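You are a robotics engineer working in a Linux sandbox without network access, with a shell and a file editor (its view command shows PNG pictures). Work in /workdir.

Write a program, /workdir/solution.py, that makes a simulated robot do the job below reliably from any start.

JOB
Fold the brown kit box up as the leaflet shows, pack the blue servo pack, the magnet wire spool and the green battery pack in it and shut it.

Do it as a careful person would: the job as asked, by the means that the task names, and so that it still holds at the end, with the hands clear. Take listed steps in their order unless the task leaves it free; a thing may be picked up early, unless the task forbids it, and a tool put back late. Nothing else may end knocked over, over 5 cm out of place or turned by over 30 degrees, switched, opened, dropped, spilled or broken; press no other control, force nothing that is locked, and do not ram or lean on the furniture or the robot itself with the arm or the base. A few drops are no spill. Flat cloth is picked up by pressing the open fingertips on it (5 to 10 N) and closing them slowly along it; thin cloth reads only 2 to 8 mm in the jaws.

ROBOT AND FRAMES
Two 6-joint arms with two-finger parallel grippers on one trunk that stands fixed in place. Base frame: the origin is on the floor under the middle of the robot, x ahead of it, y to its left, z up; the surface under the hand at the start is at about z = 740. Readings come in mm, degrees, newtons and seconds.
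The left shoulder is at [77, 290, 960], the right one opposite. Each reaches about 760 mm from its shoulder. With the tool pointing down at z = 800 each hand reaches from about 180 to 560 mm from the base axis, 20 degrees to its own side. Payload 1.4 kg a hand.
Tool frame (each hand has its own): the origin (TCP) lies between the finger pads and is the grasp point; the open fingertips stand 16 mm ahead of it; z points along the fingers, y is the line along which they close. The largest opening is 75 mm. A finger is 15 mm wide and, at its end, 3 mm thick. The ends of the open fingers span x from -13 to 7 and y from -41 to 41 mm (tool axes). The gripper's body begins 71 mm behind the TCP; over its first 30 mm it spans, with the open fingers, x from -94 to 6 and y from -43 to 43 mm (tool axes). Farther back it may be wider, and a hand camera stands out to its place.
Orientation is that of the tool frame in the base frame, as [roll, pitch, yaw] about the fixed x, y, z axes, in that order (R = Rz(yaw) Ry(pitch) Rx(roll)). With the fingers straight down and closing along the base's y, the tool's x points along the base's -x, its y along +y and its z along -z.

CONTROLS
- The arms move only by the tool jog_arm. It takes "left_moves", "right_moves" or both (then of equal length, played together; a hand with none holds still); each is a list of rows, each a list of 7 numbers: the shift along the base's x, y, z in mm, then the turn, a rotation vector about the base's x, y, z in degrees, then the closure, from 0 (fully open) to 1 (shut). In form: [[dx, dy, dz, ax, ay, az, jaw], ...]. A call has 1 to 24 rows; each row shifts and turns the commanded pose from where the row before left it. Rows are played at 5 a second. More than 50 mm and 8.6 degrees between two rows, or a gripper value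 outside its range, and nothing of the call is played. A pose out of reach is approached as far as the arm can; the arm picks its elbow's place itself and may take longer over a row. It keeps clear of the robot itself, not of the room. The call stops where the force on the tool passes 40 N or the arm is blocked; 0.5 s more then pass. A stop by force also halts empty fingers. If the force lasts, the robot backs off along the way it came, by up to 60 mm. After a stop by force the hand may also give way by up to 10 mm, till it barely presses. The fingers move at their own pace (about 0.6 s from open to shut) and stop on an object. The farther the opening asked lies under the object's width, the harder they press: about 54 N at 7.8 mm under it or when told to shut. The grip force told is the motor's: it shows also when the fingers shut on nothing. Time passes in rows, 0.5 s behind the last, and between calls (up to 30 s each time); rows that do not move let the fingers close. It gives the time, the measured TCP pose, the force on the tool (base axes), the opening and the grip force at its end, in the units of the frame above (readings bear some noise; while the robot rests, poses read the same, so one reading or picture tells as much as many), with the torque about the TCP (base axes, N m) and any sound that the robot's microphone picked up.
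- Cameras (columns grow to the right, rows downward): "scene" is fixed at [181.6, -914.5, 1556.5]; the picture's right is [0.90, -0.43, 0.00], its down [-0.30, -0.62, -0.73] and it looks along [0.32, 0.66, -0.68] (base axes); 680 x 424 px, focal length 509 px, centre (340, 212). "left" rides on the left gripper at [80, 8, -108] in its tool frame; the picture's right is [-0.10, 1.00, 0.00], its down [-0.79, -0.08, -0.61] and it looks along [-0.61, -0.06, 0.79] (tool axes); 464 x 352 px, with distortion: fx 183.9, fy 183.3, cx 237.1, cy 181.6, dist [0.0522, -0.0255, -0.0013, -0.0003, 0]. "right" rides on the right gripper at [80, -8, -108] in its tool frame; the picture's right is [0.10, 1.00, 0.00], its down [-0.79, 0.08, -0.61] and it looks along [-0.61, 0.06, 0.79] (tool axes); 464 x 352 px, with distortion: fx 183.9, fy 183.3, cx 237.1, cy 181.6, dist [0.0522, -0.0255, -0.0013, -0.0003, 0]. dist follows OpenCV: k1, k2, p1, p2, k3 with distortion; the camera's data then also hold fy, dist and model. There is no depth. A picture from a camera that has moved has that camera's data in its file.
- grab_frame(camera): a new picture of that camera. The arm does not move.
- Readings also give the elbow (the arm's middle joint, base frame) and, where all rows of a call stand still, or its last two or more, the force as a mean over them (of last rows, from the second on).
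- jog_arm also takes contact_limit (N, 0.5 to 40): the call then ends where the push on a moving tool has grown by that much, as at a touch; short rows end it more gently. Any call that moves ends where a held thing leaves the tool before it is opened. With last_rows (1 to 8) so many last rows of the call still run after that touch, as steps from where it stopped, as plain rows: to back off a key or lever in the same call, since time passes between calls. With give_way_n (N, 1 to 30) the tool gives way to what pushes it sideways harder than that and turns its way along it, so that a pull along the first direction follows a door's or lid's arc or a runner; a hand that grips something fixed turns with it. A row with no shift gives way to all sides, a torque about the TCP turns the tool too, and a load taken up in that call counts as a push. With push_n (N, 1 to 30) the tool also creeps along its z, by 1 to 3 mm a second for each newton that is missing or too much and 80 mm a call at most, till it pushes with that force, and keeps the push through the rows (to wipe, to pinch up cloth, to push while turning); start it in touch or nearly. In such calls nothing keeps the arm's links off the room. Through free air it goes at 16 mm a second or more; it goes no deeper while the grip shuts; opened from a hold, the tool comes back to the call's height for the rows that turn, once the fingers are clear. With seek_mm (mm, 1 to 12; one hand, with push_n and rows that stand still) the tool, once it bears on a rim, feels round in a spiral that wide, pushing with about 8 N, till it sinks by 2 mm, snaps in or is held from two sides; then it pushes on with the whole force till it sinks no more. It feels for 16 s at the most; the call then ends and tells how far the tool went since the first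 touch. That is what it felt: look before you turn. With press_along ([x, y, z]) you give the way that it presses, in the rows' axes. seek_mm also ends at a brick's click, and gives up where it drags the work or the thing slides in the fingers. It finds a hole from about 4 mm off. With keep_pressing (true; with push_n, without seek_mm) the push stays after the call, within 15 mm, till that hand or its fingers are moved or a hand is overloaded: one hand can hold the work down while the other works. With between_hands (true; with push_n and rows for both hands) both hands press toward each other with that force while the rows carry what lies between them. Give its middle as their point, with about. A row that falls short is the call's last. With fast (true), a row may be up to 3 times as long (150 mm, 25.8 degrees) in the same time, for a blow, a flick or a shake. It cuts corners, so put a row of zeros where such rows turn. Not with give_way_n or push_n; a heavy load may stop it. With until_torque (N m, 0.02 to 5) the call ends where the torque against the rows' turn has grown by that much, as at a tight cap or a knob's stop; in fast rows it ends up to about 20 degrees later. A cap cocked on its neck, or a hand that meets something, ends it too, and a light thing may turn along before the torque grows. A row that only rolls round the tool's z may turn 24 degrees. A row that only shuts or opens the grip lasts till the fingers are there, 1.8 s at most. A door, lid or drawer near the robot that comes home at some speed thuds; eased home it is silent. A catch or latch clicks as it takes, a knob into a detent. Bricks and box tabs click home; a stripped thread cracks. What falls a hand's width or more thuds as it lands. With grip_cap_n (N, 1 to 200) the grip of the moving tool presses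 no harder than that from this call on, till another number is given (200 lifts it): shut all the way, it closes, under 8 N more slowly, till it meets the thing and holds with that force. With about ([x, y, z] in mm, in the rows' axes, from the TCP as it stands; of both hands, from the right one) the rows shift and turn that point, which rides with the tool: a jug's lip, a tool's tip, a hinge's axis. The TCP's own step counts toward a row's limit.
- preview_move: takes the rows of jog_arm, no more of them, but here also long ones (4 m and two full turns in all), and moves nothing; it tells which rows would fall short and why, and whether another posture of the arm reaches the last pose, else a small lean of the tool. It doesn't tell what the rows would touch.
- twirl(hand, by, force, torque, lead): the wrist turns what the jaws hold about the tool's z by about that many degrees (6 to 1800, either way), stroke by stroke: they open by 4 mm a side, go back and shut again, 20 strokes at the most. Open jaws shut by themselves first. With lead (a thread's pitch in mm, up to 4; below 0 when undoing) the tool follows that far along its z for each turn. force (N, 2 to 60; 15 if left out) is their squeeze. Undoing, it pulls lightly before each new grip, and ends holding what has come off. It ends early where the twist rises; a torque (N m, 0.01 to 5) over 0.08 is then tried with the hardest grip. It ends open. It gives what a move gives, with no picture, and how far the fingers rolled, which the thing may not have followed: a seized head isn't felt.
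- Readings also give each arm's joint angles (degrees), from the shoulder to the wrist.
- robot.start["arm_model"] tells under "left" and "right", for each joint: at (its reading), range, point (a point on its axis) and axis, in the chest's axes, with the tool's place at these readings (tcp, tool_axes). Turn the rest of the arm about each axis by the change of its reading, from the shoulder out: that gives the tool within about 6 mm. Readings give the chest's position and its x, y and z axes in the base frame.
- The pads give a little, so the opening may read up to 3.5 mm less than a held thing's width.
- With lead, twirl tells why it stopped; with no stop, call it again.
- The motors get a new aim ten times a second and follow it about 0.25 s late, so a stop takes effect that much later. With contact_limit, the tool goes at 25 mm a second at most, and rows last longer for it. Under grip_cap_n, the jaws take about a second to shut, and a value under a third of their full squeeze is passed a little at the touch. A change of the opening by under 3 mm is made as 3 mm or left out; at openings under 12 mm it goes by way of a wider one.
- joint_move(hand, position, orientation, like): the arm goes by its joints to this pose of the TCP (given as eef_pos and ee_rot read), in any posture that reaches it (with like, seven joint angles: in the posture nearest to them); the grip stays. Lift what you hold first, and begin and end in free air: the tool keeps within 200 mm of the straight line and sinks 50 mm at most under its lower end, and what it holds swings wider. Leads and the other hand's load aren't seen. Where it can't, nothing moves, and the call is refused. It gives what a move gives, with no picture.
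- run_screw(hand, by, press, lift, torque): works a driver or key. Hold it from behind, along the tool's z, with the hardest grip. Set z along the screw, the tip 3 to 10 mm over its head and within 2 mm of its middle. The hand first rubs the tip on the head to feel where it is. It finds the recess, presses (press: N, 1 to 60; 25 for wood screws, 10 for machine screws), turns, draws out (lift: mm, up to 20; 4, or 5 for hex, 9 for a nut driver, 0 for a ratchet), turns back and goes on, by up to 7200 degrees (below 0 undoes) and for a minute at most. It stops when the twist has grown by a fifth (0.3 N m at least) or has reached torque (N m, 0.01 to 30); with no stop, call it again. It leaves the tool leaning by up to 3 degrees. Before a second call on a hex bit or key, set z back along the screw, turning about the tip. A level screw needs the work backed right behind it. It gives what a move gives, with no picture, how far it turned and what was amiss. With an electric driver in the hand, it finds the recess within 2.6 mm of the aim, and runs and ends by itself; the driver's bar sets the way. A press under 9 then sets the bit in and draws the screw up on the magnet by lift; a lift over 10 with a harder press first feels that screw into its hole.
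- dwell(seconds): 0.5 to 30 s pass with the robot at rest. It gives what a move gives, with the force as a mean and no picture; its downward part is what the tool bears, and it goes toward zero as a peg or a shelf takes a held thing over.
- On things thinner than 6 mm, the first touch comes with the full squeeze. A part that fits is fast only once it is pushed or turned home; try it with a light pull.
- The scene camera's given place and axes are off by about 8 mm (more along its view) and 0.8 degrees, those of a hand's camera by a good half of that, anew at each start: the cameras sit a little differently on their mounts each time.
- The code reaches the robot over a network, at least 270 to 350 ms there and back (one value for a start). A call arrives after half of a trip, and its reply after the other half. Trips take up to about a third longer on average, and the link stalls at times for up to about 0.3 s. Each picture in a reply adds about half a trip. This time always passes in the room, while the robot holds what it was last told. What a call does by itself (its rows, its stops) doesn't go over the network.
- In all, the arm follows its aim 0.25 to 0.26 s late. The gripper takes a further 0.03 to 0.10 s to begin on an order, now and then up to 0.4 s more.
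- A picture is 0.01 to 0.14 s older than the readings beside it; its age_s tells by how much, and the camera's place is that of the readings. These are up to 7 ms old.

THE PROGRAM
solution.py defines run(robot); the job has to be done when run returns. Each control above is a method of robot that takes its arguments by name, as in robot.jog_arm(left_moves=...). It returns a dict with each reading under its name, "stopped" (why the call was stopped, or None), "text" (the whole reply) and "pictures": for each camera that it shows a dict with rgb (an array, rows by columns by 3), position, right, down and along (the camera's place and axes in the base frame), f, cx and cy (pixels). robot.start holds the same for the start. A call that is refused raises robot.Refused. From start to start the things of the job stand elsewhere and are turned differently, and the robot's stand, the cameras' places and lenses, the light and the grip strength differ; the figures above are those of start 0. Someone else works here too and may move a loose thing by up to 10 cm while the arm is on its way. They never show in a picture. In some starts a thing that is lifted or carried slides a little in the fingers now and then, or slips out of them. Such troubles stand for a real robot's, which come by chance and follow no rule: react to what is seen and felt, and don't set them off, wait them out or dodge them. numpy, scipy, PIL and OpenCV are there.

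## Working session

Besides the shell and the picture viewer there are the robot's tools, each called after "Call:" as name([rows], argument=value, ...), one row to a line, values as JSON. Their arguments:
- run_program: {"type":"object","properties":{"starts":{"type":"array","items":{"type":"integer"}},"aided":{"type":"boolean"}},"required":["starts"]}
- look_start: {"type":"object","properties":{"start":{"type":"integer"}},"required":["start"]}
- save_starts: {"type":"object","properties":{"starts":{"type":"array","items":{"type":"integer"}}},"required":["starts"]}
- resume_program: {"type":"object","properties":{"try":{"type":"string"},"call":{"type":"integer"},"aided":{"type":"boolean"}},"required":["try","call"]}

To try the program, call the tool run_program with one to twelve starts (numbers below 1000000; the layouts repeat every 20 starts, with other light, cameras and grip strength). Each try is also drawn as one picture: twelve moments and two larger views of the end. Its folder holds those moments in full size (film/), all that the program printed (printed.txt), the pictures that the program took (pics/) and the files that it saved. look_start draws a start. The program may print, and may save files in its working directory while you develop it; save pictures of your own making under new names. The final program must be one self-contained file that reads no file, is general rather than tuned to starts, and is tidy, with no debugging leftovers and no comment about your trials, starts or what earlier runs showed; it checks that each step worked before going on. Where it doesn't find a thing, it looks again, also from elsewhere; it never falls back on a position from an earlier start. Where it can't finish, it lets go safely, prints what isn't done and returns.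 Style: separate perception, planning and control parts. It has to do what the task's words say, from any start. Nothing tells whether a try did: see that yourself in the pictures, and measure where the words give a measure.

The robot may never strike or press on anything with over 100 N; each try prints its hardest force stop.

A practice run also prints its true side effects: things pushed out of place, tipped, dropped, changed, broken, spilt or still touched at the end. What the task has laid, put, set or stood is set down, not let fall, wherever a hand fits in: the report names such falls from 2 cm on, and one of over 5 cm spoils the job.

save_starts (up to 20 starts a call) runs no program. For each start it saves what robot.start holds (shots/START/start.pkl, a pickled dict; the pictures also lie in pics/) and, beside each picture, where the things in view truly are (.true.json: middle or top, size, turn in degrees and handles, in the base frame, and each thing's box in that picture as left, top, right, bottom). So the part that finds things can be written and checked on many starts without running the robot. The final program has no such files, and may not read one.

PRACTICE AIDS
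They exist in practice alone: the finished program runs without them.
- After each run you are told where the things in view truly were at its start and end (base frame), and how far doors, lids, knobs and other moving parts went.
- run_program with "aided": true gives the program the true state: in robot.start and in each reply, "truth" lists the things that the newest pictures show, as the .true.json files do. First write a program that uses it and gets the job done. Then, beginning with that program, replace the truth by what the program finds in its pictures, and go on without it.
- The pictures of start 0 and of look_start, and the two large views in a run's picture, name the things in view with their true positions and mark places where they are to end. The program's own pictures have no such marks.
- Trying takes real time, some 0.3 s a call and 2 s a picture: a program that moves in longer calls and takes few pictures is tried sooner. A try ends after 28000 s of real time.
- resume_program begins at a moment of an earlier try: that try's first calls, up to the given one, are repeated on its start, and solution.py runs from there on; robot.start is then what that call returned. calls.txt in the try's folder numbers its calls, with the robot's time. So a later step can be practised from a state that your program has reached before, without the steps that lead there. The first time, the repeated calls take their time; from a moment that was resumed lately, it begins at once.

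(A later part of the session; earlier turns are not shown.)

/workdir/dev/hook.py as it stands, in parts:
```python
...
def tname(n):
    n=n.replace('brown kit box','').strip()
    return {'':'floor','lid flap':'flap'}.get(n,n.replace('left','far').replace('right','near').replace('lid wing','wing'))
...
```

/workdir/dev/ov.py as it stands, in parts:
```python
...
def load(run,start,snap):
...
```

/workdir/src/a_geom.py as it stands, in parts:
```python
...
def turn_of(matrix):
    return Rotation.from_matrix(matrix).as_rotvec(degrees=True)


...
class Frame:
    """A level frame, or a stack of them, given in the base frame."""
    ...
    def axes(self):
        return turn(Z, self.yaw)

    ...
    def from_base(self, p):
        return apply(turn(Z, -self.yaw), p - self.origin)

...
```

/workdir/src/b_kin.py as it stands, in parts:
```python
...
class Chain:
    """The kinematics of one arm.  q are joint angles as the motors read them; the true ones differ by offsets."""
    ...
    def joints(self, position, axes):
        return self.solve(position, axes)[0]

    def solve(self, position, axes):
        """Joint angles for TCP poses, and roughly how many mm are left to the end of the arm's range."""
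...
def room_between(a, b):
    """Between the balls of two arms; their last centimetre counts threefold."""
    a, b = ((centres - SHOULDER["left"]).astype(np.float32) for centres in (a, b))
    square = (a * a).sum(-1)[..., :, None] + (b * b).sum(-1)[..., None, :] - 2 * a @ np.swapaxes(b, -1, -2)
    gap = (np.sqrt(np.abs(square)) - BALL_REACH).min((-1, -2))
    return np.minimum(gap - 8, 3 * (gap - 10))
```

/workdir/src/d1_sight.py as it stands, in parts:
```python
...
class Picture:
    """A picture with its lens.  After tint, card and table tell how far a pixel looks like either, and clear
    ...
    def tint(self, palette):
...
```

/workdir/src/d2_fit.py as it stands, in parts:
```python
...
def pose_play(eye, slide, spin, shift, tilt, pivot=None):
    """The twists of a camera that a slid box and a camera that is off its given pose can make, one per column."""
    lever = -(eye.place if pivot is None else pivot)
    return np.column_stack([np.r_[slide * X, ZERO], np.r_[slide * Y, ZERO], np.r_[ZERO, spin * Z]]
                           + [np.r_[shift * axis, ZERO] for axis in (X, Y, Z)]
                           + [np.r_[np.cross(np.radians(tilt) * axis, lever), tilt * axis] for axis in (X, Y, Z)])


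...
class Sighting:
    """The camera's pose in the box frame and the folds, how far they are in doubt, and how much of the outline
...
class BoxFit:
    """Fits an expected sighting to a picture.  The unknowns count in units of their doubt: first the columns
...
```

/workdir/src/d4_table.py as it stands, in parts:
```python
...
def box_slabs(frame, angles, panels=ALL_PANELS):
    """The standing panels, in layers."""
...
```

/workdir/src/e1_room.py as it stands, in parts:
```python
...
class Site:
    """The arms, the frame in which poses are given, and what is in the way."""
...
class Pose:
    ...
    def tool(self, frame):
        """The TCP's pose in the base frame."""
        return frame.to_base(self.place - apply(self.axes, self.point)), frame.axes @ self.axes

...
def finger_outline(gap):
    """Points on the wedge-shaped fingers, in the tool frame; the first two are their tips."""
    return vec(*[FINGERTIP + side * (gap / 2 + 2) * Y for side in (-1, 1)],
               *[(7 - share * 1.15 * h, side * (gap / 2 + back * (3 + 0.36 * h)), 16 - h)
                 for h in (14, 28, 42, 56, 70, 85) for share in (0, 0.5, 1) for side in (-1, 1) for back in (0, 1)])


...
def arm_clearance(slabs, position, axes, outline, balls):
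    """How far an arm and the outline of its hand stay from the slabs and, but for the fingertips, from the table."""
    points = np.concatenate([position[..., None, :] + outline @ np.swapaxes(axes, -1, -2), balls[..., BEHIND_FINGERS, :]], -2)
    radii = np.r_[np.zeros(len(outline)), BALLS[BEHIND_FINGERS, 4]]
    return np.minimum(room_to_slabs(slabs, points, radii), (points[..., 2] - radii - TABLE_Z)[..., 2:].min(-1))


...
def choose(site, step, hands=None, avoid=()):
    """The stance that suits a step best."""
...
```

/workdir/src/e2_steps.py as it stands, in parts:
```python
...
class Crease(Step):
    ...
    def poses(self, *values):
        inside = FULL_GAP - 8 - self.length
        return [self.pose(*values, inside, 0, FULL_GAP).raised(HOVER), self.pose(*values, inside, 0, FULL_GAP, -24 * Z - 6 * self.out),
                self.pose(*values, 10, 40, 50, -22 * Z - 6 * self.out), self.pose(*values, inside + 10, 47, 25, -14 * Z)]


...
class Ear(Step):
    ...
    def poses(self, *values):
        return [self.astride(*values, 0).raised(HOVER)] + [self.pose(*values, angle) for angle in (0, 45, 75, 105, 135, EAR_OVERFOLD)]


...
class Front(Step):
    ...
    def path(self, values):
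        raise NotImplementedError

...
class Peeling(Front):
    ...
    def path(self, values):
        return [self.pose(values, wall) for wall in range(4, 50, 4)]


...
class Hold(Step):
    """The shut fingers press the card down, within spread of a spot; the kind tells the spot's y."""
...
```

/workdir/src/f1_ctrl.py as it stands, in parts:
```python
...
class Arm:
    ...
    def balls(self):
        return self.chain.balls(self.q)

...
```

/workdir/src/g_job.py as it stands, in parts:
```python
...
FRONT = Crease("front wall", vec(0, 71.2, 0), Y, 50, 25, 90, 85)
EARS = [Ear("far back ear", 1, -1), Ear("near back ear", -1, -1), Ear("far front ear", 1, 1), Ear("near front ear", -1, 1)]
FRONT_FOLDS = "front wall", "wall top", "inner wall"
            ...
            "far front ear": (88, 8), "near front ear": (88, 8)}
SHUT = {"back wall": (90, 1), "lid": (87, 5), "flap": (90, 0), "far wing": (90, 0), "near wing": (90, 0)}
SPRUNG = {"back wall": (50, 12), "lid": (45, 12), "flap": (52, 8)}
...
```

View /workdir/view/a.png

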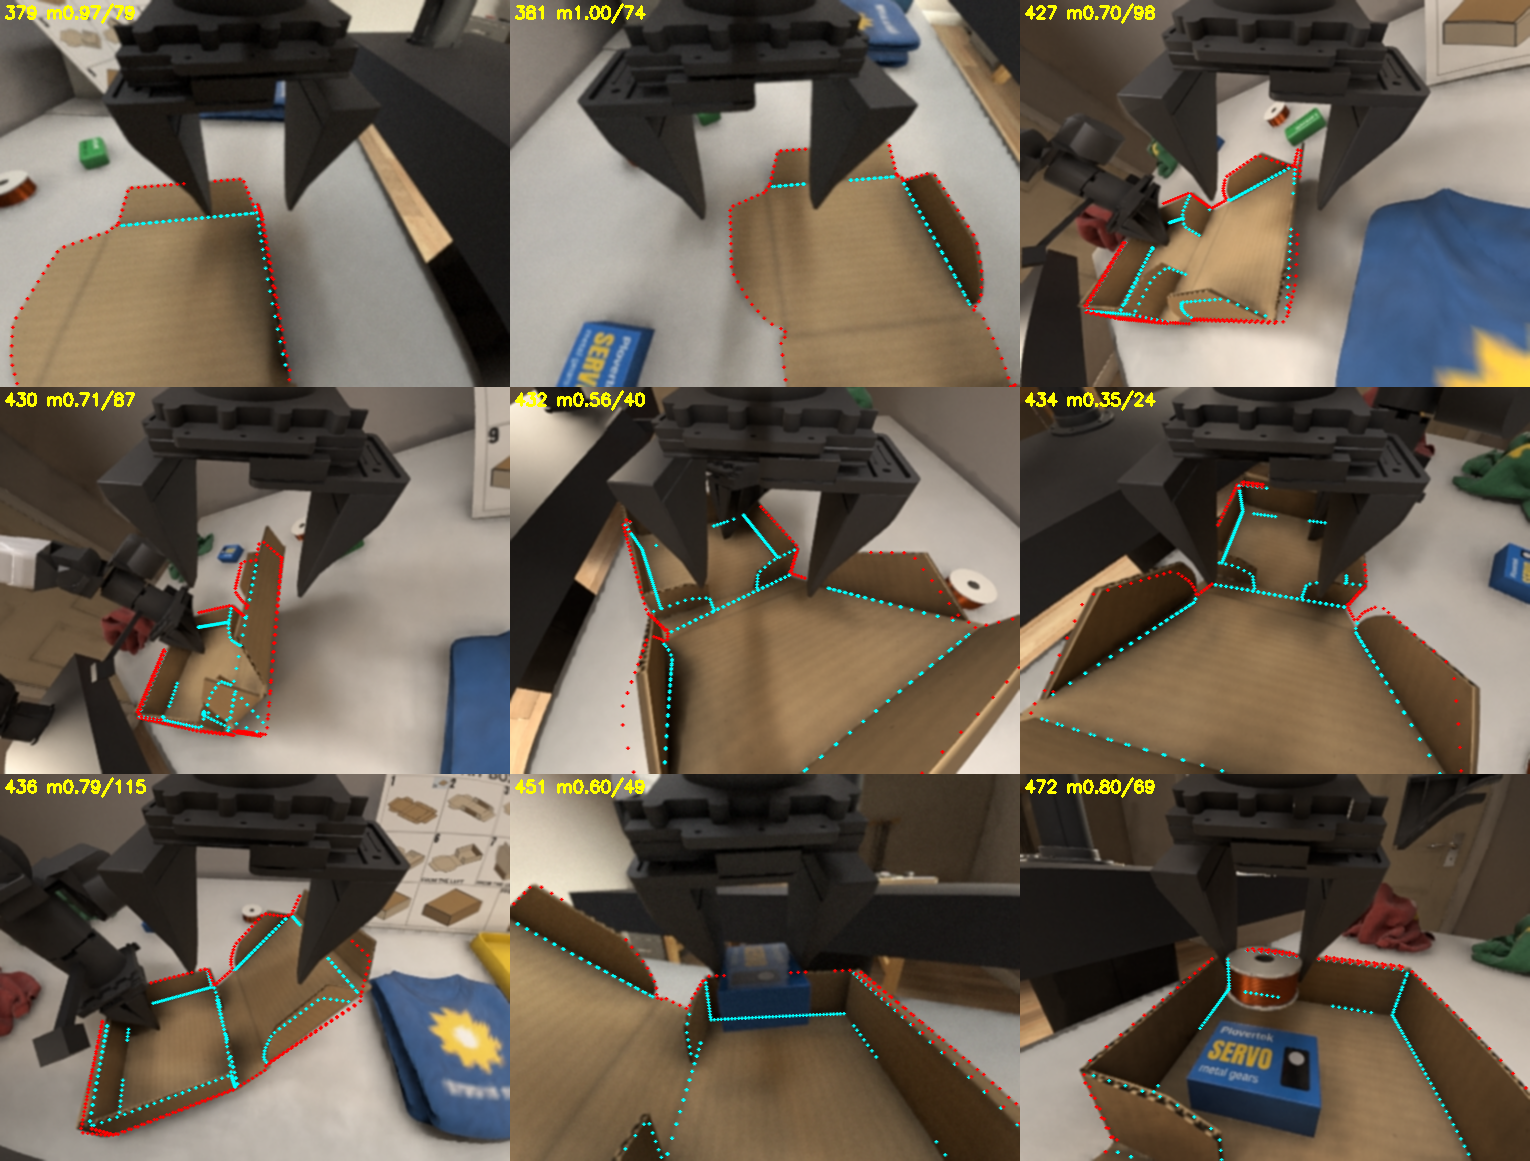

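```bash
cd /workdir; cat > /tmp/q.py <<'EOF'
import sys; sys.path.insert(0,'/workdir/dev')
from ov import *
w,out=load(71,'12','4')
log=pickle.load(open('/workdir/runs/071_start12/log.pkl','rb'))
for i in (415,425,427,430,432,434,436,465,487):
    h,data,f,a=out[i]; p=Picture(data).tint(w.palettes[h]); w.frame=f
    eye=w.cameras[h].eye(p).from_base(f)
    s=BoxFit(p,Sighting(eye,pose_play(eye,12,4,8,4),a,np.where(np.abs(a)>3,2.,0))).solve(4000)
    T={tname(t['name']):t for t in log[i-202][2]['truth']}
    print(i,'%.2f'%s.match,(s.eye.place-eye.place).round(0),turn_of(s.eye.axes@eye.axes.T).round(1),{n:(f.from_base(vec(*T[n]['centre'])).round(0).tolist(),T[n].get('now')) for n in('floor','lid','flap','wall top') if n in T},data.get('age_s'))
EOF
python /tmp/q.py; python dev/rp.py 71 12 411 437 bw,lid,flap | cut -c1-200
```

```text
415 1.00 [ -8.  -2. -25.] [ 0.3 -8.5  1.2] {'floor': ([0.0, 0.0, 16.0], None), 'lid': ([-1.0, -194.0, 16.0], -0.3), 'flap': ([1.0, -280.0, 25.0], 31.1), 'wall top': ([9.0, 72.0, 64.0], 88.0)} 0.115
425 0.99 [-16.   3. -22.] [-0.8 -8.3  1.2] {'floor': ([0.0, 0.0, 14.0], None), 'lid': ([4.0, -192.0, 33.0], -0.4), 'flap': ([8.0, -272.0, 60.0], 43.1), 'wall top': ([8.0, 72.0, 63.0], 87.5)} 0.117
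427 0.84 [ -4.  -1. -22.] [-0.7 -8.6  1.1] {'floor': ([0.0, 0.0, 14.0], None), 'lid': ([3.0, -192.0, 33.0], -0.5), 'flap': ([8.0, -272.0, 60.0], 43.1), 'wall top': ([7.0, 72.0, 63.0], 87.5)} 0.121
430 0.95 [-21.   3. -21.] [-1.1 -8.6  0.9] {'floor': ([0.0, 0.0, 15.0], None), 'lid': ([14.0, -164.0, 91.0], 4.3), 'flap': ([24.0, -217.0, 157.0], 43.0), 'wall top': ([8.0, 72.0, 63.0], 87.5)} 0.134
432 0.93 [-18.  -2. -18.] [-0.6 -8.   0.6] {'floor': ([0.0, 0.0, 15.0], None), 'lid': ([13.0, -164.0, 91.0], 4.3), 'flap': ([24.0, -217.0, 157.0], 43.0), 'wall top': ([7.0, 72.0, 63.0], 87.4)} 0.108
434 0.64 [-18.   1. -11.] [-1.1 -8.1  0.8] {'floor': ([0.0, 0.0, 15.0], None), 'lid': ([14.0, -164.0, 91.0], 4.3), 'wall top': ([8.0, 72.0, 63.0], 87.4)} 0.108
436 0.99 [-33.   4. -35.] [-1.4 -8.2  0.7] {'floor': ([0.0, 0.0, 15.0], None), 'flap': ([25.0, -217.0, 157.0], 43.0), 'wall top': ([8.0, 72.0, 63.0], 87.4)} 0.13
465 0.99 [14. -3. -1.] [-0.8  0.8  1. ] {'floor': ([0.0, 0.0, 1.0], None), 'lid': ([1.0, -170.0, 73.0], 3.4), 'wall top': ([0.0, 72.0, 51.0], 87.3)} 0.127
487 0.99 [26. -6. -1.] [0.4 0.3 1.8] {'floor': ([0.0, 0.0, 1.0], None), 'lid': ([-2.0, -170.0, 72.0], 3.2), 'flap': ([-2.0, -228.0, 134.0], 42.3)} 0.136
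411 l n15 [12 25 70][12 25 70] z[-11 -13] w0/0 G13 F[2 -3 -1] (289,42,25) bw=-0  
413 l n6 [17 27 11][17 27 11] z[-10 -12] w0/0 G13 F[-1 4 30] (290,43,25) bw=-0  
414 r n9 [-9 -298 83][-8 -253 83] z[-0 -0] w45/44 G0 F[-4 1 1] (290,43,25) flap=31 lid=-0  
416 r n12 [-19 -297 30][-18 -284 30] z[0 -1] w14/0 G14 F[-1 -1 4] (290,43,25) flap=35 lid=-0  
417 r n20 [-5 -266 92][-4 -264 92] z[0 1] w2/0 G22 F[-0 1 1] (289,44,23) flap=69 lid=3  
418 r n7 [-6 -301 127][-6 -241 127] z[-2 0] w60/60 G0 F[0 0 -3] (289,44,23) flap=41 bw=6 lid=-1  
420 r n4 [-13 -305 81][-12 -261 81] z[0 0] w44/44 G0 F[1 1 0] (289,44,23) flap=41 lid=-1  
422 r n12 [-22 -270 23][-21 -267 23] z[-1 4] w3/0 G23 F[-1 2 8] (289,43,23) flap=83 lid=-2  
423 r n20 [-18 -259 84][-18 -257 84] z[-1 2] w2/0 G20 F[0 3 -0] (289,43,23) flap=68 lid=3  
424 r n7 [-13 -299 124][-12 -239 124] z[-1 0] w60/60 G0 F[-0 -1 -3] (290,43,23) flap=43 lid=-0 bw=10  
426 r n7 [-28 -298 70][-28 -238 114] z[-1 36] w75/75 G0 F[-5 2 1] (291,43,23) flap=43 lid=-0 bw=10  
428 r n24 [-11 -43 157][-11 22 195] z[2 31] w75/75 G0 F[-5 -3 -0] (291,43,23) flap=43 lid=18 bw=90  
429 r n17 [-18 -247 161][-18 -187 206] z[0 37] w75/75 G0 F[-6 3 -2] (291,43,23) flap=43 lid=4 bw=38  
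431 r n14 [22 -149 106][-40 -107 106] z[-1 -2] w75/75 G0 F[3 0 0] (292,43,23) lid=4 bw=38 flap=43  
433 r n7 [25 -121 106][-50 -129 108] z[-1 -3] w75/75 G0 F[4 1 0] (292,43,23) lid=4 bw=38  
435 r n19 [-72 -134 196][-42 -65 199] z[3 2] w75/75 G0 F[-0 0 -2] (292,43,23) bw=38 flap=43  
437 l n5 [11 19 75][11 19 75] z[-10 -15] w0/0 G13 F[1 1 -1] (296,45,24) bw=35 flap=43  
```

```bash
cd /workdir; cat src/d4_table.py; cat > /tmp/q.py <<'EOF'
import sys; sys.path.insert(0,'/workdir/dev')
from data import *
ch={h:Chain(h) for h in HANDS}
a=np.zeros(15)
for n,v in {**{k:v[0] for k,v in ROLLED.items()},'far back ear':85,'near back ear':85,'flap':43,'far wing':95,'near wing':95}.items(): a[PANEL_NAMES.index(n)]=v
class H2(Hold):
    @property
    def ranges(self): return [(-s, 0, s, 3) for s in self.spread] + [(-170, 0, 170, 1), (-36, 0, 36, 4), (-36, 0, 36, 4)]
for st in ((281,37,24),(301,50,24),(304,96,17),(292,8,1),(355,52,-1),(330,40,0),(330,90,0),(330,60,12)):
    f=Frame(vec(*st[:2],740),st[2]); s=Site(ch,f,[]); B=Site(ch,f,box_slabs(f,a))
    r=[choose(s,x) for x in (RAISING,LIFTING)]; balls=np.vstack([x.balls for x in r]); o='%s %.0f %.0f'%(st,r[0].room,r[1].room)
    for H in (LID_HOLD,Hold((24,),(35,18),13),H2((24,),(35,18),13)):
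        h=choose(B,H,['left'],balls); p=H.poses(*h.values)[1]; pos,ax=p.tool(f); q=ch['left'].joints(pos,ax); bb=ch['left'].balls(q)
        o+=' | %s r%.0f c%.0f g%s'%(np.round(h.values).astype(int),h.room,arm_clearance(B.slabs,pos,ax,finger_outline(0),bb),room_between(bb,balls[:,1]).round(0))
    print(o)
EOF
python /tmp/q.py
```

```text
# =====================================================================================================
# Perception: the parts, and what else stands on the table
# =====================================================================================================

CELL = 4.0
CELLS = np.stack(np.meshgrid(np.arange(80, 860, CELL), np.arange(-600, 600, CELL), [TABLE_Z]), -1)[:, :, 0]
CLUTTER_HEIGHT = 65.0
PART_FOUND = 0.55


def find_part(picture, eye, part):
    """The frame of the part's likeliest place in a picture, and how well it fits there (1 at best)."""
    way, low, high = part.hue
    colour = (ramp(picture.hue @ way, low, high) * ramp(np.abs(picture.hue @ vec(way[1], -way[0])), 0.45, 0.3)).astype(np.float32)
    height, (places, normals) = part.size[2], part.outline()

    def merit(values):
        def at(image, points):
            return sample(image, picture.project(eye, points))

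        spin, centre = turn(Z, values[:, 2])[:, None], (values * vec(1, 1, 0) + TABLE_Z * Z)[:, None]
        foot, out = centre + apply(spin, places), apply(spin, normals)
        faces = ((eye.place - foot) * out).sum(-1) > 0
        rim = foot - part.bevel * out + scaled(Z, np.where(faces, 1, height - part.bevel))
        seen = at(picture.clear, rim)
        if part.round:
            top = foot + height * Z
            band = (at(colour, foot - 2 * out + 7 * Z) - at(colour, foot + 3 * out)) * faces
            hub = np.tanh((at(picture.light, top - 12 * out) - at(picture.light, centre + height * Z)) / 0.7)
            fit = 0.7 * band + 0.45 * hub + 0.2 * (at(picture.table, top - 3 * out) - at(colour, top - 3 * out))
        else:
            fit = sum(at(colour, rim - margin * out) - at(colour, rim + margin * out) for margin in (2, 5)) / 2
        return (fit * seen).sum(-1) / np.maximum(seen.sum(-1), 0.7 * len(places))

    coloured = sample(colour, picture.project(eye, CELLS + height / 2 * Z)) > 0.5
    _, _, stats, centres = cv2.connectedComponentsWithStats(coloured.astype(np.uint8))
    blobs = [CELLS[0, 0] + CELL * vec(*centre, 0) for centre, area in zip(centres, stats[:, 4] * CELL ** 2) if 100 < area < 9000]
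    finds = [search(merit, (x - 28, y - 28, -100), (x + 28, y + 28, 100), 320, 6) for x, y, _ in blobs]
    (x, y, yaw), fit = max(finds, key=lambda find: find[1], default=(ZERO, 0.0))
    return Frame(vec(x, y, TABLE_Z), yaw), fit


def patch(points, margin=0):
    """The cells that the hull of some points covers."""
    mask = np.zeros(CELLS.shape[:2], np.uint8)
    corners = np.round((points - CELLS[0, 0])[:, :2] / CELL).astype(np.int32)
    cv2.fillConvexPoly(mask, cv2.convexHull(corners), 1)
    return cv2.dilate(mask, disc(margin)) > 0


def disc(radius):
    return cv2.getStructuringElement(cv2.MORPH_ELLIPSE, (2 * round(radius / CELL) + 1,) * 2)


class Slab:
    """Something that stands on some cells of the table, up to a height."""

    def __init__(self, cells, top):
        outside, inside = (cv2.distanceTransform(mask.astype(np.uint8), cv2.DIST_L2, 5) for mask in (~cells, cells))
        self.distance, self.top = np.minimum(CELL * (outside - inside + cells - 0.5), 999).astype(np.float32), TABLE_Z + top

    def room(self, points):
        beside = sample(self.distance - 99, (points - CELLS[0, 0])[..., :2] / CELL) + 99
        above = points[..., 2] - self.top
        return np.hypot(np.maximum(beside, 0), np.maximum(above, 0)) + np.minimum(np.maximum(beside, above), 0)


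def box_slabs(frame, angles, panels=ALL_PANELS):
    """The standing panels, in layers."""
    points = Shape(angles).rim_points()
    slabs = []
    for low, high in zip((12, 60, 90, 120, 150), (60, 90, 120, 150, 300)):
        layers = [points[(RIMS.panel == number) & (points[:, 2] > low)] for number in panels]
        layers = [layer for layer in layers if len(layer)]
        if layers:
            top = min(np.vstack(layers)[:, 2].max(), high)
            slabs.append(Slab(np.any([patch(frame.to_base(layer), 4) for layer in layers], 0), top))
    return slabs


def find_clutter(views, frame, parts):
    """All cells but those of the free stretch of table round the blank.  views are pictures with their eyes."""
    blank = Shape(np.zeros(len(PANELS))).rim_points()
    blank = np.any([patch(frame.to_base(blank[RIMS.panel == number]), 8) for number in ALL_PANELS], 0)
    free = [blank] + [patch(place.origin[None], 56) for place in parts]
    for picture, eye in views:
        steep = norm(CELLS - eye.place) < 2.6 * (eye.place[2] - TABLE_Z)
        free.append(steep & (sample(picture.table * picture.clear, picture.project(eye, CELLS)) > 0.6))
    free = cv2.morphologyEx(np.any(free, 0).astype(np.uint8), cv2.MORPH_CLOSE, disc(4))
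    labels = cv2.connectedComponents(cv2.morphologyEx(free, cv2.MORPH_OPEN, disc(20)))[1]
    return Slab(labels != np.bincount(labels[blank]).argmax(), CLUTTER_HEIGHT)
(281, 37, 24) 24 24 | [16 25 -3 -3  9 24] r7 c-2 g[190. 145.  26. 199. 185. 104.] | [24 21 -8 -4 19 18] r7 c-3 g[189. 145.  18. 194. 183. 109.] | [24 16 -1  6 18 15] r5 c-3 g[191. 148.  19. 199. 190. 108.]
(301, 50, 24) 24 24 | [16 25  7 15 10 14] r5 c-3 g[193. 150.  15. 199. 190. 105.] | [24  0 -3  8 15 18] r2 c-5 g[191. 147.  13. 202. 193. 106.] | [24 23 -4 -5 12 21] r10 c-1 g[194. 150.  21. 199. 188. 108.]
(304, 96, 17) 24 21 | [16  9 -2 37  7 16] r4 c-4 g[196. 151.  18. 203. 193. 109.] | [24 17  5 -8  9 18] r6 c-3 g[198. 156.  10. 201. 192. 122.] | [ 24  25  -3 -10  11  21] r10 c-1 g[196. 153.  16. 198. 185. 123.]
(292, 8, 1) 24 24 | [ 16  -2   1 -11  10  25] r8 c-2 g[189. 146.  13. 191. 182. 118.] | [24 32  6 39  1  8] r5 c-3 g[194. 165.  10. 197. 201. 107.] | [24 29 -4 -5  5 21] r10 c-0 g[194. 151.  12. 197. 187. 117.]
(355, 52, -1) 24 21 | [  16  -20   -3 -124  -28   18] r8 c-2 g[148. 118.  48. 148. 141.  80.] | [  24  -18    1 -139  -16   17] r15 c2 g[164. 133.  26. 164. 156.  74.] | [24 29 -5 -8  5 21] r7 c-2 g[193. 150.  11. 196. 184. 108.]
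(330, 40, 0) 24 24 | [  16  -20   12 -145  -13   10] r8 c-0 g[165. 131.  34. 166. 163.  70.] | [  24   -2   18 -141  -16    4] r13 c0 g[161. 122.  20. 158. 158.  59.] | [  24   -3    2 -149  -16   15] r9 c-1 g[171. 135.  22. 177. 170.  83.]
(330, 90, 0) 24 18 | [ 16 -11  -6   2  -7  28] r9 c-1 g[192. 141.  20. 197. 187. 129.] | [24 13 -1 -6 28 13] r11 c-1 g[188. 147.  16. 196. 183.  94.] | [ 24  27 -11   0   7  23] r10 c0 g[190. 147.  21. 201. 188. 112.]
(330, 60, 12) 24 24 | [  16   -3    3 -134  -16   16] r9 c0 g[144. 111.  26. 148. 139.  54.] | [  24   -4   -6 -170  -13   18] r5 c-3 g[188. 146.  28. 189. 183.  86.] | [  24  -11   10 -128  -12   10] r10 c-1 g[146. 111.  19. 152. 143.  44.]
```

```bash
cd /workdir; wc -l src/*; cat solution.py; cat dev/hook.py
```

```text
   123 src/a_geom.py
   105 src/b_kin.py
   151 src/c_box.py
   107 src/d1_sight.py
   184 src/d2_fit.py
    67 src/d3_calib.py
    93 src/d4_table.py
   143 src/d5_watch.py
   206 src/e1_room.py
   461 src/e2_steps.py
   211 src/f1_ctrl.py
   252 src/f2_hands.py
   425 src/g_job.py
  2528 total
exec(open('/workdir/dev/hook.py').read())
VERBOSE={'press_home','shut_lid','lift_lid','raise_lid','pick_up','set_down'}
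WATCHED=['front wall','wall top','inner wall','back wall','lid','flap','far wing','near wing','far back ear','near back ear']
lim('tuck_front',2); lim('shut_lid',2); lim('lift_lid',2); lim('raise_lid',2); lim('pick_up',8)
def main(job):
    steps_from(job,3)
run=wrapped(main,find_snap('070_start*/snap_h.pkl'))
"""development wrapper: builds the program from src/, logs, and compares with the truth"""
import sys,glob,pickle,time,traceback
exec(''.join(open(f).read() for f in sorted(glob.glob('/workdir/src/*.py'))))
np.set_printoptions(precision=1,suppress=True,linewidth=220)
def tname(n):
    n=n.replace('brown kit box','').strip()
    return {'':'floor','lid flap':'flap'}.get(n,n.replace('left','far').replace('right','near').replace('lid wing','wing'))
SHORT=dict(zip(PANEL_NAMES,'floor fw wt iw bw lid flap fs ffe fbe fwg ns nfe nbe nwg'.split()))
TIME_UP=1400
class TimeUp(BaseException): pass
class Spy:
    def __init__(s,robot):
        s.robot=robot; s.start=robot.start; s.Refused=robot.Refused; s.T={}; s.log=[]; s.n=0; s.time=0; s.take('start',{},robot.start)
    def take(s,k,kw,r):
        s.seen={tname(t['name']):t for t in r.get('truth',[])}; s.T.update(s.seen); s.log.append((k,kw,r)); s.time=r.get('time_s',s.time)
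        ex=[(a,v) for a,v in r.items() if not any(a.endswith(x) for x in ['_pos','_rot','_force','_torque','_width',' angles','_elbow','position','axes',' force']) and a not in ('text','truth','pictures','time_s','arm_model') and v is not None and 'joints allow' not in a and 'so far' not in a and 'left the tool' not in str(v)]
        if ex and k in('jog_arm','joint_move','dwell') and not r.get('stopped'): P('NOTE',str(ex)[:130])
        return r
    def __getattr__(s,k):
        def f(**kw):
            if s.time>TIME_UP: raise TimeUp()
            s.n+=1; return s.take(k,kw,getattr(s.robot,k)(**kw))
        return f
    def frame(s):
        b=s.T.get('floor'); return b and Frame(vec(*b['centre'][:2],740),wrap(b['yaw']+180))
SPY=JOB=None; VERBOSE=set(); STACK=[]; BASEN=0
def P(*a): print('%d/%.0f'%(SPY.n+BASEN,SPY.time) if SPY else '',*a)
def F(f): return '(%.0f,%.0f,%.0f)'%(*f.origin[:2],f.yaw)
def truth(names=None): return ' '.join('%s=%.0f'%(SHORT[n],t['now']) for n,t in SPY.seen.items() if 'now' in t and abs(t['now'])>1.5 and (names is None or n in names))
def tpart(p,inbox):
    t=SPY.T.get(p.name)
    if not t: return ''
    f=Frame(vec(*t['centre']),t.get('yaw',0)); return F(SPY.frame().relative(f) if inbox else f)+('' if t['centre'][2]<758 else 'z%.0f'%t['centre'][2])
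def patch_(cls,name,after=None,before=None):
    f=getattr(cls,name) if cls else globals()[name]
    def g(*a,**k):
        ctx=before(*a,**k) if before else None; STACK.append(name); t=time.process_time()
        try: r=f(*a,**k)
        finally: STACK.pop()
        if after: after(r,ctx,time.process_time()-t,*a,**k)
        return r
    setattr(cls,name,g) if cls else globals().__setitem__(name,g)
def _see(r,d0,t,w,hand):
    s=LAST[0]; tf=SPY.frame(); tr=lambda n:SPY.seen.get(n,{}).get('now')
    folds=' '.join('%s %.0f%s(%.0f)'%(SHORT[n],w.angles[k],'' if tr(n) is None else '/%.0f'%tr(n),w.doubts[k]) for k,n in enumerate(PANEL_NAMES) if d0[k]>KNOWN or (tr(n) is not None and abs(tr(n)-w.angles[k])>7))
    P(' see',hand[0],'m%.2f/%.0f'%(s.match,s.support),'NONE' if r is None else F(w.frame)+' z%+.0f'%(r.origin[2]-740),'T'+F(tf) if tf else '',folds)
LAST=[None]
patch_(BoxFit,'solve',lambda r,*a,**k:LAST.__setitem__(0,r if LAST[0] is None or r.match>=LAST[0].match else LAST[0]))
patch_(Watch,'see_box',_see,lambda w,h:(LAST.__setitem__(0,None),w.doubts.copy())[1])
patch_(Watch,'survey',lambda r,c,t,w,*a:P('survey',r,F(w.frame),'T'+F(SPY.frame()) if SPY.frame() else '',[(p.name[:4],F(f)) for p,f in w.places.items()],[c.offsets for c in w.chains.values()],'%.0fs'%t))
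patch_(Watch,'see_parts',lambda r,c,t,w,h,ps:P(' parts',h[0],' '.join('%s %s T%s'%(p.name[:4],(F(w.packed[p])+'in' if p in w.packed else F(r[p])) if p in r else '-',tpart(p,p in w.packed)) for p in ps)))
patch_(None,'choose_station',lambda r,c,t,site,o,steps,later=():r and P('station',F(site.frame),'->',F(r),'%.0f>%.0f'%tuple(rate_stations(site,steps,vec(*[(*f.origin[:2],f.yaw) for f in (site.frame,r)]))),'%.0fs'%t))
CH=[None]
patch_(None,'choose',lambda r,*a,**k:CH.__setitem__(0,r)); patch_(None,'plan_carry',lambda r,*a,**k:CH.__setitem__(0,r[1]))
patch_(Job,'let_go',None,lambda j:P('LETGO'))
def _stroke(name):
    def before(h,arm,*a):
        st=CH[0]; P(name.upper(),getattr(getattr(a[0],'crease',a[0]),'panel',getattr(a[0],'name','')) if a else '',arm.hand[0],' '.join('%.0f'%v if np.ndim(v)==0 and not isinstance(v,tuple) else str([getattr(u,'panel',np.round(u) if isinstance(u,float) else u) for u in v]).replace('np.float64','') for v in st.values) if st else '','room %.0f'%st.room if st else '',*['%.0f'%x for x in a[2:] if isinstance(x,(float,bool,np.bool_,int))])
    patch_(Hands,name,None,before)
for n in vars(Hands).copy():
    if n not in('withdraw','push_lid','let_go','plant','follow') and n[0]!='_': _stroke(n)
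def _play(r,arms,t,rig,*a,**k):
    if VERBOSE&set(STACK) and 'travel' not in STACK:
        for x in arms: P('    %s g%s e%s F%s w%.0f/%.0f'%(x.hand[0],x.goal.round(0),(x.tip-x.goal).round(0),x.felt.round(0),x.width,x.gap),truth(WATCHED))
WATCHED=None
patch_(Rig,'play',_play,lambda rig,*a,**k:[x for x in rig.arms.values() if x.rows]); patch_(Rig,'travel')
def snapshot(tag):
    w,rig=JOB.watch,JOB.rig; rb=w.robot; w.robot=rig.robot=None
    import copy
    st=dict(n=SPY.n+BASEN,T=SPY.T,cams={h:(c.chain.offsets,c.mount.place,c.mount.axes,c.stated.place,c.stated.axes) for h,c in w.cameras.items()},pal={h:vars(p) for h,p in w.palettes.items()},
        frame=vars(w.frame),drift=w.drift,angles=w.angles.copy(),doubts=w.doubts.copy(),clutter=w.clutter[0].distance<0,places={p.name:vars(f) for p,f in w.places.items()},packed={p.name:vars(f) for p,f in w.packed.items()},
        arms={h:dict(lag_up=a.lag_up,lag_down=a.lag_down,command=a.command,gap=a.gap,rest=a in JOB.resting) for h,a in rig.arms.items()},reading={k:v for k,v in rig.reading.items() if k!='pictures'},
        latest={h:{k:v for k,v in vars(p).items() if k!='eye'} for h,p in w.latest.items()})
    w.robot=rig.robot=rb; pickle.dump(st,open('snap_%s.pkl'%tag,'wb')); P('== snapshot',tag)
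def restore(robot,path):
    global BASEN
    st=pickle.load(open(path,'rb')); BASEN=st['n']; SPY.T={**st['T'],**SPY.T}
    HandCamera.__init__=lambda s,hand,start:(setattr(s,'hand',hand),setattr(s,'chain',Chain(hand,st['cams'][hand][0])),setattr(s,'mount',Eye(*st['cams'][hand][1:3])),setattr(s,'stated',Eye(*st['cams'][hand][3:])))[0]
    robot.start={**st['reading'],**robot.start}; job=Job(robot); w=job.watch
    w.palettes={h:Palette(**p) for h,p in st['pal'].items()}; w.frame=Frame(**st['frame']); w.drift,w.angles,w.doubts=st['drift'],st['angles'],st['doubts']; w.clutter=[Slab(st['clutter'],CLUTTER_HEIGHT)]
    w.places={p:Frame(**st['places'][p.name]) for p in PARTS if p.name in st['places']}
    w.packed={p:Frame(**st['packed'][p.name]) for p in PARTS if p.name in st.get('packed',{})}
    for h,d in st['latest'].items(): w.latest[h]=p=Picture.__new__(Picture); vars(p).update(d)
    for h,d in st['arms'].items():
        a=job.rig[h]; a.take_up(d['command']); a.lag_up,a.lag_down,a.gap=d['lag_up'],d['lag_down'],d['gap']; a.frame=w.frame
        if d['rest']: job.resting.add(a)
    return job
def steps_from(job,first=0,last=99):
    for k,st in list(enumerate(job.steps()))[first:last]:
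        try: job.persist(*st[1:]); job.rest(*job.holding)
        except Failed as e:
            P('FAILED',st[0],e); job.let_go()
            if k<3: raise
        snapshot(str(k))
    job.rest(*job.rig.arms.values()); SPY.grab_frame(camera='scene')
_Stopped=Stopped.__init__
def _st(s,*a): _Stopped(s,*a); P('STOP',str(a)[:110])
Stopped.__init__=_st
def wrapped(f,snap=None):
    def run(robot):
        global SPY,JOB
        sys.stdout=open('out.txt','w',buffering=1); SPY=Spy(robot)
        try: JOB=restore(SPY,snap(robot) if callable(snap) else snap) if snap else Job(SPY); f(JOB)
        except (Stopped,Failed,TimeUp) as e: P('ABORT',repr(e)[:300])
        except Exception: P('CRASH',traceback.format_exc()[-1500:])
        finally:
            P('end',truth(),'cpu %.0f'%time.process_time()); pickle.dump(SPY.log,open('log.pkl','wb'))
    return run
patch_(Hands,'plant',lambda r,n,t,h,arm,p,v:P('  plant want %.0f aim %.0f got %.0f n%d F%s'%(p.inside,*r,SPY.n-n,arm.felt.round(0))),lambda *a:SPY.n)

def find_snap(pattern):
    def f(robot):
        c=[(abs(pickle.load(open(p,'rb'))['reading']['time_s']-robot.start.get('time_s',0))+norm(vec(*pickle.load(open(p,'rb'))['reading']['left_eef_pos'])-robot.start.get('left_eef_pos',0))/50,p) for p in glob.glob('/workdir/runs/'+pattern)]
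        d,p=min(c); print('snap',p,d,list(robot.start)); open('base.txt','w').write(str(pickle.load(open(p,'rb'))['n'])); open('snapfrom.txt','w').write(p); return p
    return f

NT={}
def lim(n,k):
    def f(*a):
        NT[n]=NT.get(n,0)+1
        if NT[n]>k: raise Failed('enough')
    patch_(Hands,n,None,f)
```

```bash
cd /workdir; cat src/f1_ctrl.py
```

```text
# =====================================================================================================
# Control: soft arms that are steered by a place and a force
# =====================================================================================================

SHORTFALL_LIMIT = 15.0


class Stopped(Exception):
    """The robot ended a move early or could not follow it."""


class Arm:
    """Collects the rows of one arm.  Places, axes and forces are given in self.frame, the box frame as this
    arm's own camera last saw it.  The aim is set off from the goal by what friction and the force take."""

    def __init__(self, rig, chain):
        self.rig, self.chain, self.hand, self.nominal = rig, chain, chain.hand, Chain(chain.hand)
        self.frame, self.point, self.gap = BASE, FINGERTIP, FULL_GAP
        self.load = NOTHING
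        self.lag_up, self.lag_down = JOINT_FRICTION.copy(), -JOINT_FRICTION
        self.take_up()
        self.unsure = True

    def take_up(self, command=None):
        """Start anew from the measured pose.  The command is the robot's commanded pose, in its own reckoning."""
        self.q = self.read_joints()
        self.position, self.axes = self.chain.tcp(self.q)
        self.command = command or read_pose(self.rig.reading, self.hand)
        self.lag = self.nominal.joints(*self.command) - self.q
        self.force, self.torque, self.rows, self.unsure = ZERO, ZERO, [], False

    def read_joints(self):
        return self.nominal.joints(*read_pose(self.rig.reading, self.hand))

    def measured(self):
        return self.chain.tcp(self.read_joints())

    @property
    def balls(self):
        return self.chain.balls(self.q)

    @property
    def outlines(self):
        """Its balls as the arm is meant to stand, as it stands and as it is aimed."""
        return self.chain.balls(np.stack([self.q, self.read_joints(), self.nominal.joints(*self.command)])[:, None])

    @property
    def tip(self):
        position, axes = self.measured()
        return self.frame.from_base(position + axes @ self.point)

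    @property
    def attitude(self):
        return self.frame.axes.T @ self.measured()[1]

    @property
    def goal(self):
        return self.frame.from_base(self.position + self.axes @ self.point)

    @property
    def width(self):
        return self.rig.reading[self.hand + "_gripper_width"]

    @property
    def felt(self):
        return self.frame.axes.T @ vec(*self.rig.reading[self.hand + "_contact_force"])

    def move(self, place=None, axes=None, force=None, gap=None, point=None, torque=None, rows=None, step=25.0):
        """Take the working point straight to a place while all else (the torque is in N mm) changes evenly."""
        start = (self.position + self.axes @ self.point, self.force, self.torque, self.point, self.gap)
        end = (None if place is None else self.frame.to_base(place), None if force is None else self.frame.axes @ force,
               None if torque is None else self.frame.axes @ torque, point, gap)
        change = [0 * a if b is None else b - a for a, b in zip(start, end)]
        axes0, spin = self.axes, ZERO if axes is None else turn_of(self.frame.axes @ axes @ self.axes.T)
        rows = rows or int(np.ceil(max(norm(change[0]) / step, norm(spin) / 6, norm(change[1]) / 8, 1)))
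        for share in np.arange(1, rows + 1) / rows:
            place, self.force, self.torque, self.point, self.gap = (a + share * b for a, b in zip(start, change))
            self.axes = turn(spin, share) @ axes0
            self.position = place - self.axes @ self.point
            self.add_row(self.chain.joints(self.position, self.axes))
        return self

    def go(self, pose, **options):
        return self.move(pose.place, pose.axes, **{"force": pose.push, "gap": pose.gap, "point": pose.point, **options})

    def jaws(self, gap):
        """From the next row on, ask for this opening."""
        self.gap = float(np.clip(gap, 0, FULL_GAP))
        return self

    def shift(self, way, **options):
        return self.move(self.goal + way, **options)

    def glide(self, route):
        """Pass through postures at an even pace."""
        route = np.vstack([self.q, route])
        steps = np.maximum(norm(np.diff(self.chain.tcp(route)[0], axis=0)) / 32, np.abs(np.diff(route, axis=0)).max(-1) / 7.5)
        way = np.r_[0, np.cumsum(steps + 1e-6)]
        for along in np.linspace(0, way[-1], int(way[-1]) + 2)[1:]:
            self.add_row(vec(*[np.interp(along, way, joint) for joint in route.T]))
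        self.position, self.axes = self.chain.tcp(self.q)
        return self

    def wait(self, rows):
        return self.move(rows=rows)

    def add_row(self, q):
        self.lag = np.clip(self.lag + 6 * (q - self.q), self.lag_down, self.lag_up)
        self.q = q
        push = self.chain.deflection(q, self.position + self.axes @ self.point, self.force, self.torque)
        lead = norm(self.chain.tcp(q + self.lag + push)[0] - self.chain.tcp(q)[0])
        aim = self.nominal.tcp(q + self.lag + push * min(1, MOST_LEAD / (lead + 1)))
        self.rows.append((*aim, 1.0 if len(self.load) else np.clip(1 - self.gap / FULL_GAP, 0, 1)))

    def learn_friction(self):
        """After a free move, fit the allowance for friction and sag to where the joints came to rest."""
        lag = self.q + self.lag - self.read_joints()
        up, down = self.lag >= self.lag_up - 1e-6, self.lag <= self.lag_down + 1e-6
        miss = np.clip(np.where(up, lag - self.lag_up, np.where(down, lag - self.lag_down, 0)), -1, 1)
        self.lag_down = self.lag_down + np.where(down, 0.7, 0.25) * miss
        self.lag_up = np.maximum(self.lag_up + np.where(up, 0.7, 0.25) * miss, self.lag_down + 0.2)


class Rig:
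    """The two arms and their link to the robot."""

    def __init__(self, robot, chains):
        self.robot, self.reading, self.clicks = robot, robot.start, 0
        self.arms = {hand: Arm(self, chain) for hand, chain in chains.items()}

    def __getitem__(self, hand):
        return self.arms[hand]

    def call(self, control, **arguments):
        try:
            self.reading = control(**arguments)
        except self.robot.Refused as refusal:
            for arm in self.arms.values():
                arm.unsure = True
            raise Stopped(str(refusal)) from refusal
        self.clicks += str(self.reading.get("heard")).count("click")

    def play(self, settle=False, **options):
        """Send the collected rows; with settle, the arms end at rest in free air.  Card that slips along the
        fingers makes the robot stop as if it had lost a thing; the rest of the rows is then sent again."""
        arms = [arm for arm in self.arms.values() if arm.rows]
        count = max([len(arm.rows) + 2 * settle for arm in arms], default=0)
        aims = [{arm.hand: arm.rows[min(k, len(arm.rows) - 1)] for arm in arms} for k in range(count)]
        for arm in arms:
            arm.rows = []
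        while aims:
            moves, reached = self.cut_rows(aims)
            self.call(self.robot.jog_arm, **{hand + "_moves": rows for hand, rows in moves.items()}, **options)
            stop = self.reading["stopped"]
            if stop and ("left the tool" not in stop or any(len(arm.load) for arm in arms)):
                for arm in arms:
                    arm.take_up()
                raise Stopped(stop)
            for arm in arms:
                arm.command = read_pose(self.reading, arm.hand) if stop else arm.command
                self.check_reach(arm)
            row = re.search(r"row (\d+)", stop or "")
            aims = aims[reached[int(row.group(1)) - 1]:] if row else aims[reached[-1] + 1:]
        for arm in arms:
            if settle and not arm.force.any() and not arm.unsure:
                arm.learn_friction()

    def cut_rows(self, aims):
        """The rows of one call, and for each row the number of the aim that it leads to."""
        moves, reached = {hand: [] for hand in aims[0]}, []
        for k, aim in enumerate(aims):
            steps = {hand: (position - self[hand].command[0], turn_of(axes @ self[hand].command[1].T), closure)
                     for hand, (position, axes, closure) in aim.items()}
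            parts = int(np.ceil(max(1, *[max(norm(way) / 49, norm(spin) / 8.5) for way, spin, _ in steps.values()])))
            if len(reached) + parts > 24:
                break
            reached += [k] * parts
            for hand, (way, spin, closure) in steps.items():
                moves[hand] += [[float(v) for v in (*way / parts, *spin / parts, closure)]] * parts
                self[hand].command = aim[hand][:2]
        return moves, reached

    def check_reach(self, arm):
        notes = [str(note) for key, note in self.reading.items() if key.startswith(arm.hand + " hand out of reach")]
        if notes:
            arm.unsure = True
            if max(map(float, re.findall(r"short by ([\d.]+) mm", notes[0])), default=0) > SHORTFALL_LIMIT:
                raise Stopped("the %s hand fell short: %s" % (arm.hand, notes[0]))

    def pin_command(self, arm):
        """Make the robot's commanded pose known again; the arm has to be in free air."""
        position, axes = read_pose(self.reading, arm.hand)
        position = position + 5 * Z
        orientation = Rotation.from_matrix(axes).as_euler("xyz", degrees=True)
        self.call(self.robot.joint_move, hand=arm.hand, position=position.tolist(), orientation=orientation.tolist())
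        arm.take_up((position, axes))

    def travel(self, arm, pose, slabs):
        """Carry a hand through free air to a pose in its frame, over the slabs and around the other arm."""
        if arm.unsure:
            self.pin_command(arm)
        goal, reach = arm.chain.solve(*pose.tool(arm.frame))
        site = Site({arm.hand: arm.chain}, arm.frame, slabs)
        outline = np.vstack([finger_outline(pose.gap), arm.load])
        route = plan_route(site, arm.hand, arm.q, goal, self[other_hand(arm.hand)].balls, outline)
        if reach < LEAST_ROOM - 10 or route is None:
            raise Stopped("the %s hand finds no way to its place" % arm.hand)
        arm.point, arm.gap = pose.point, pose.gap
        arm.glide(route)
        self.play(settle=True)
```

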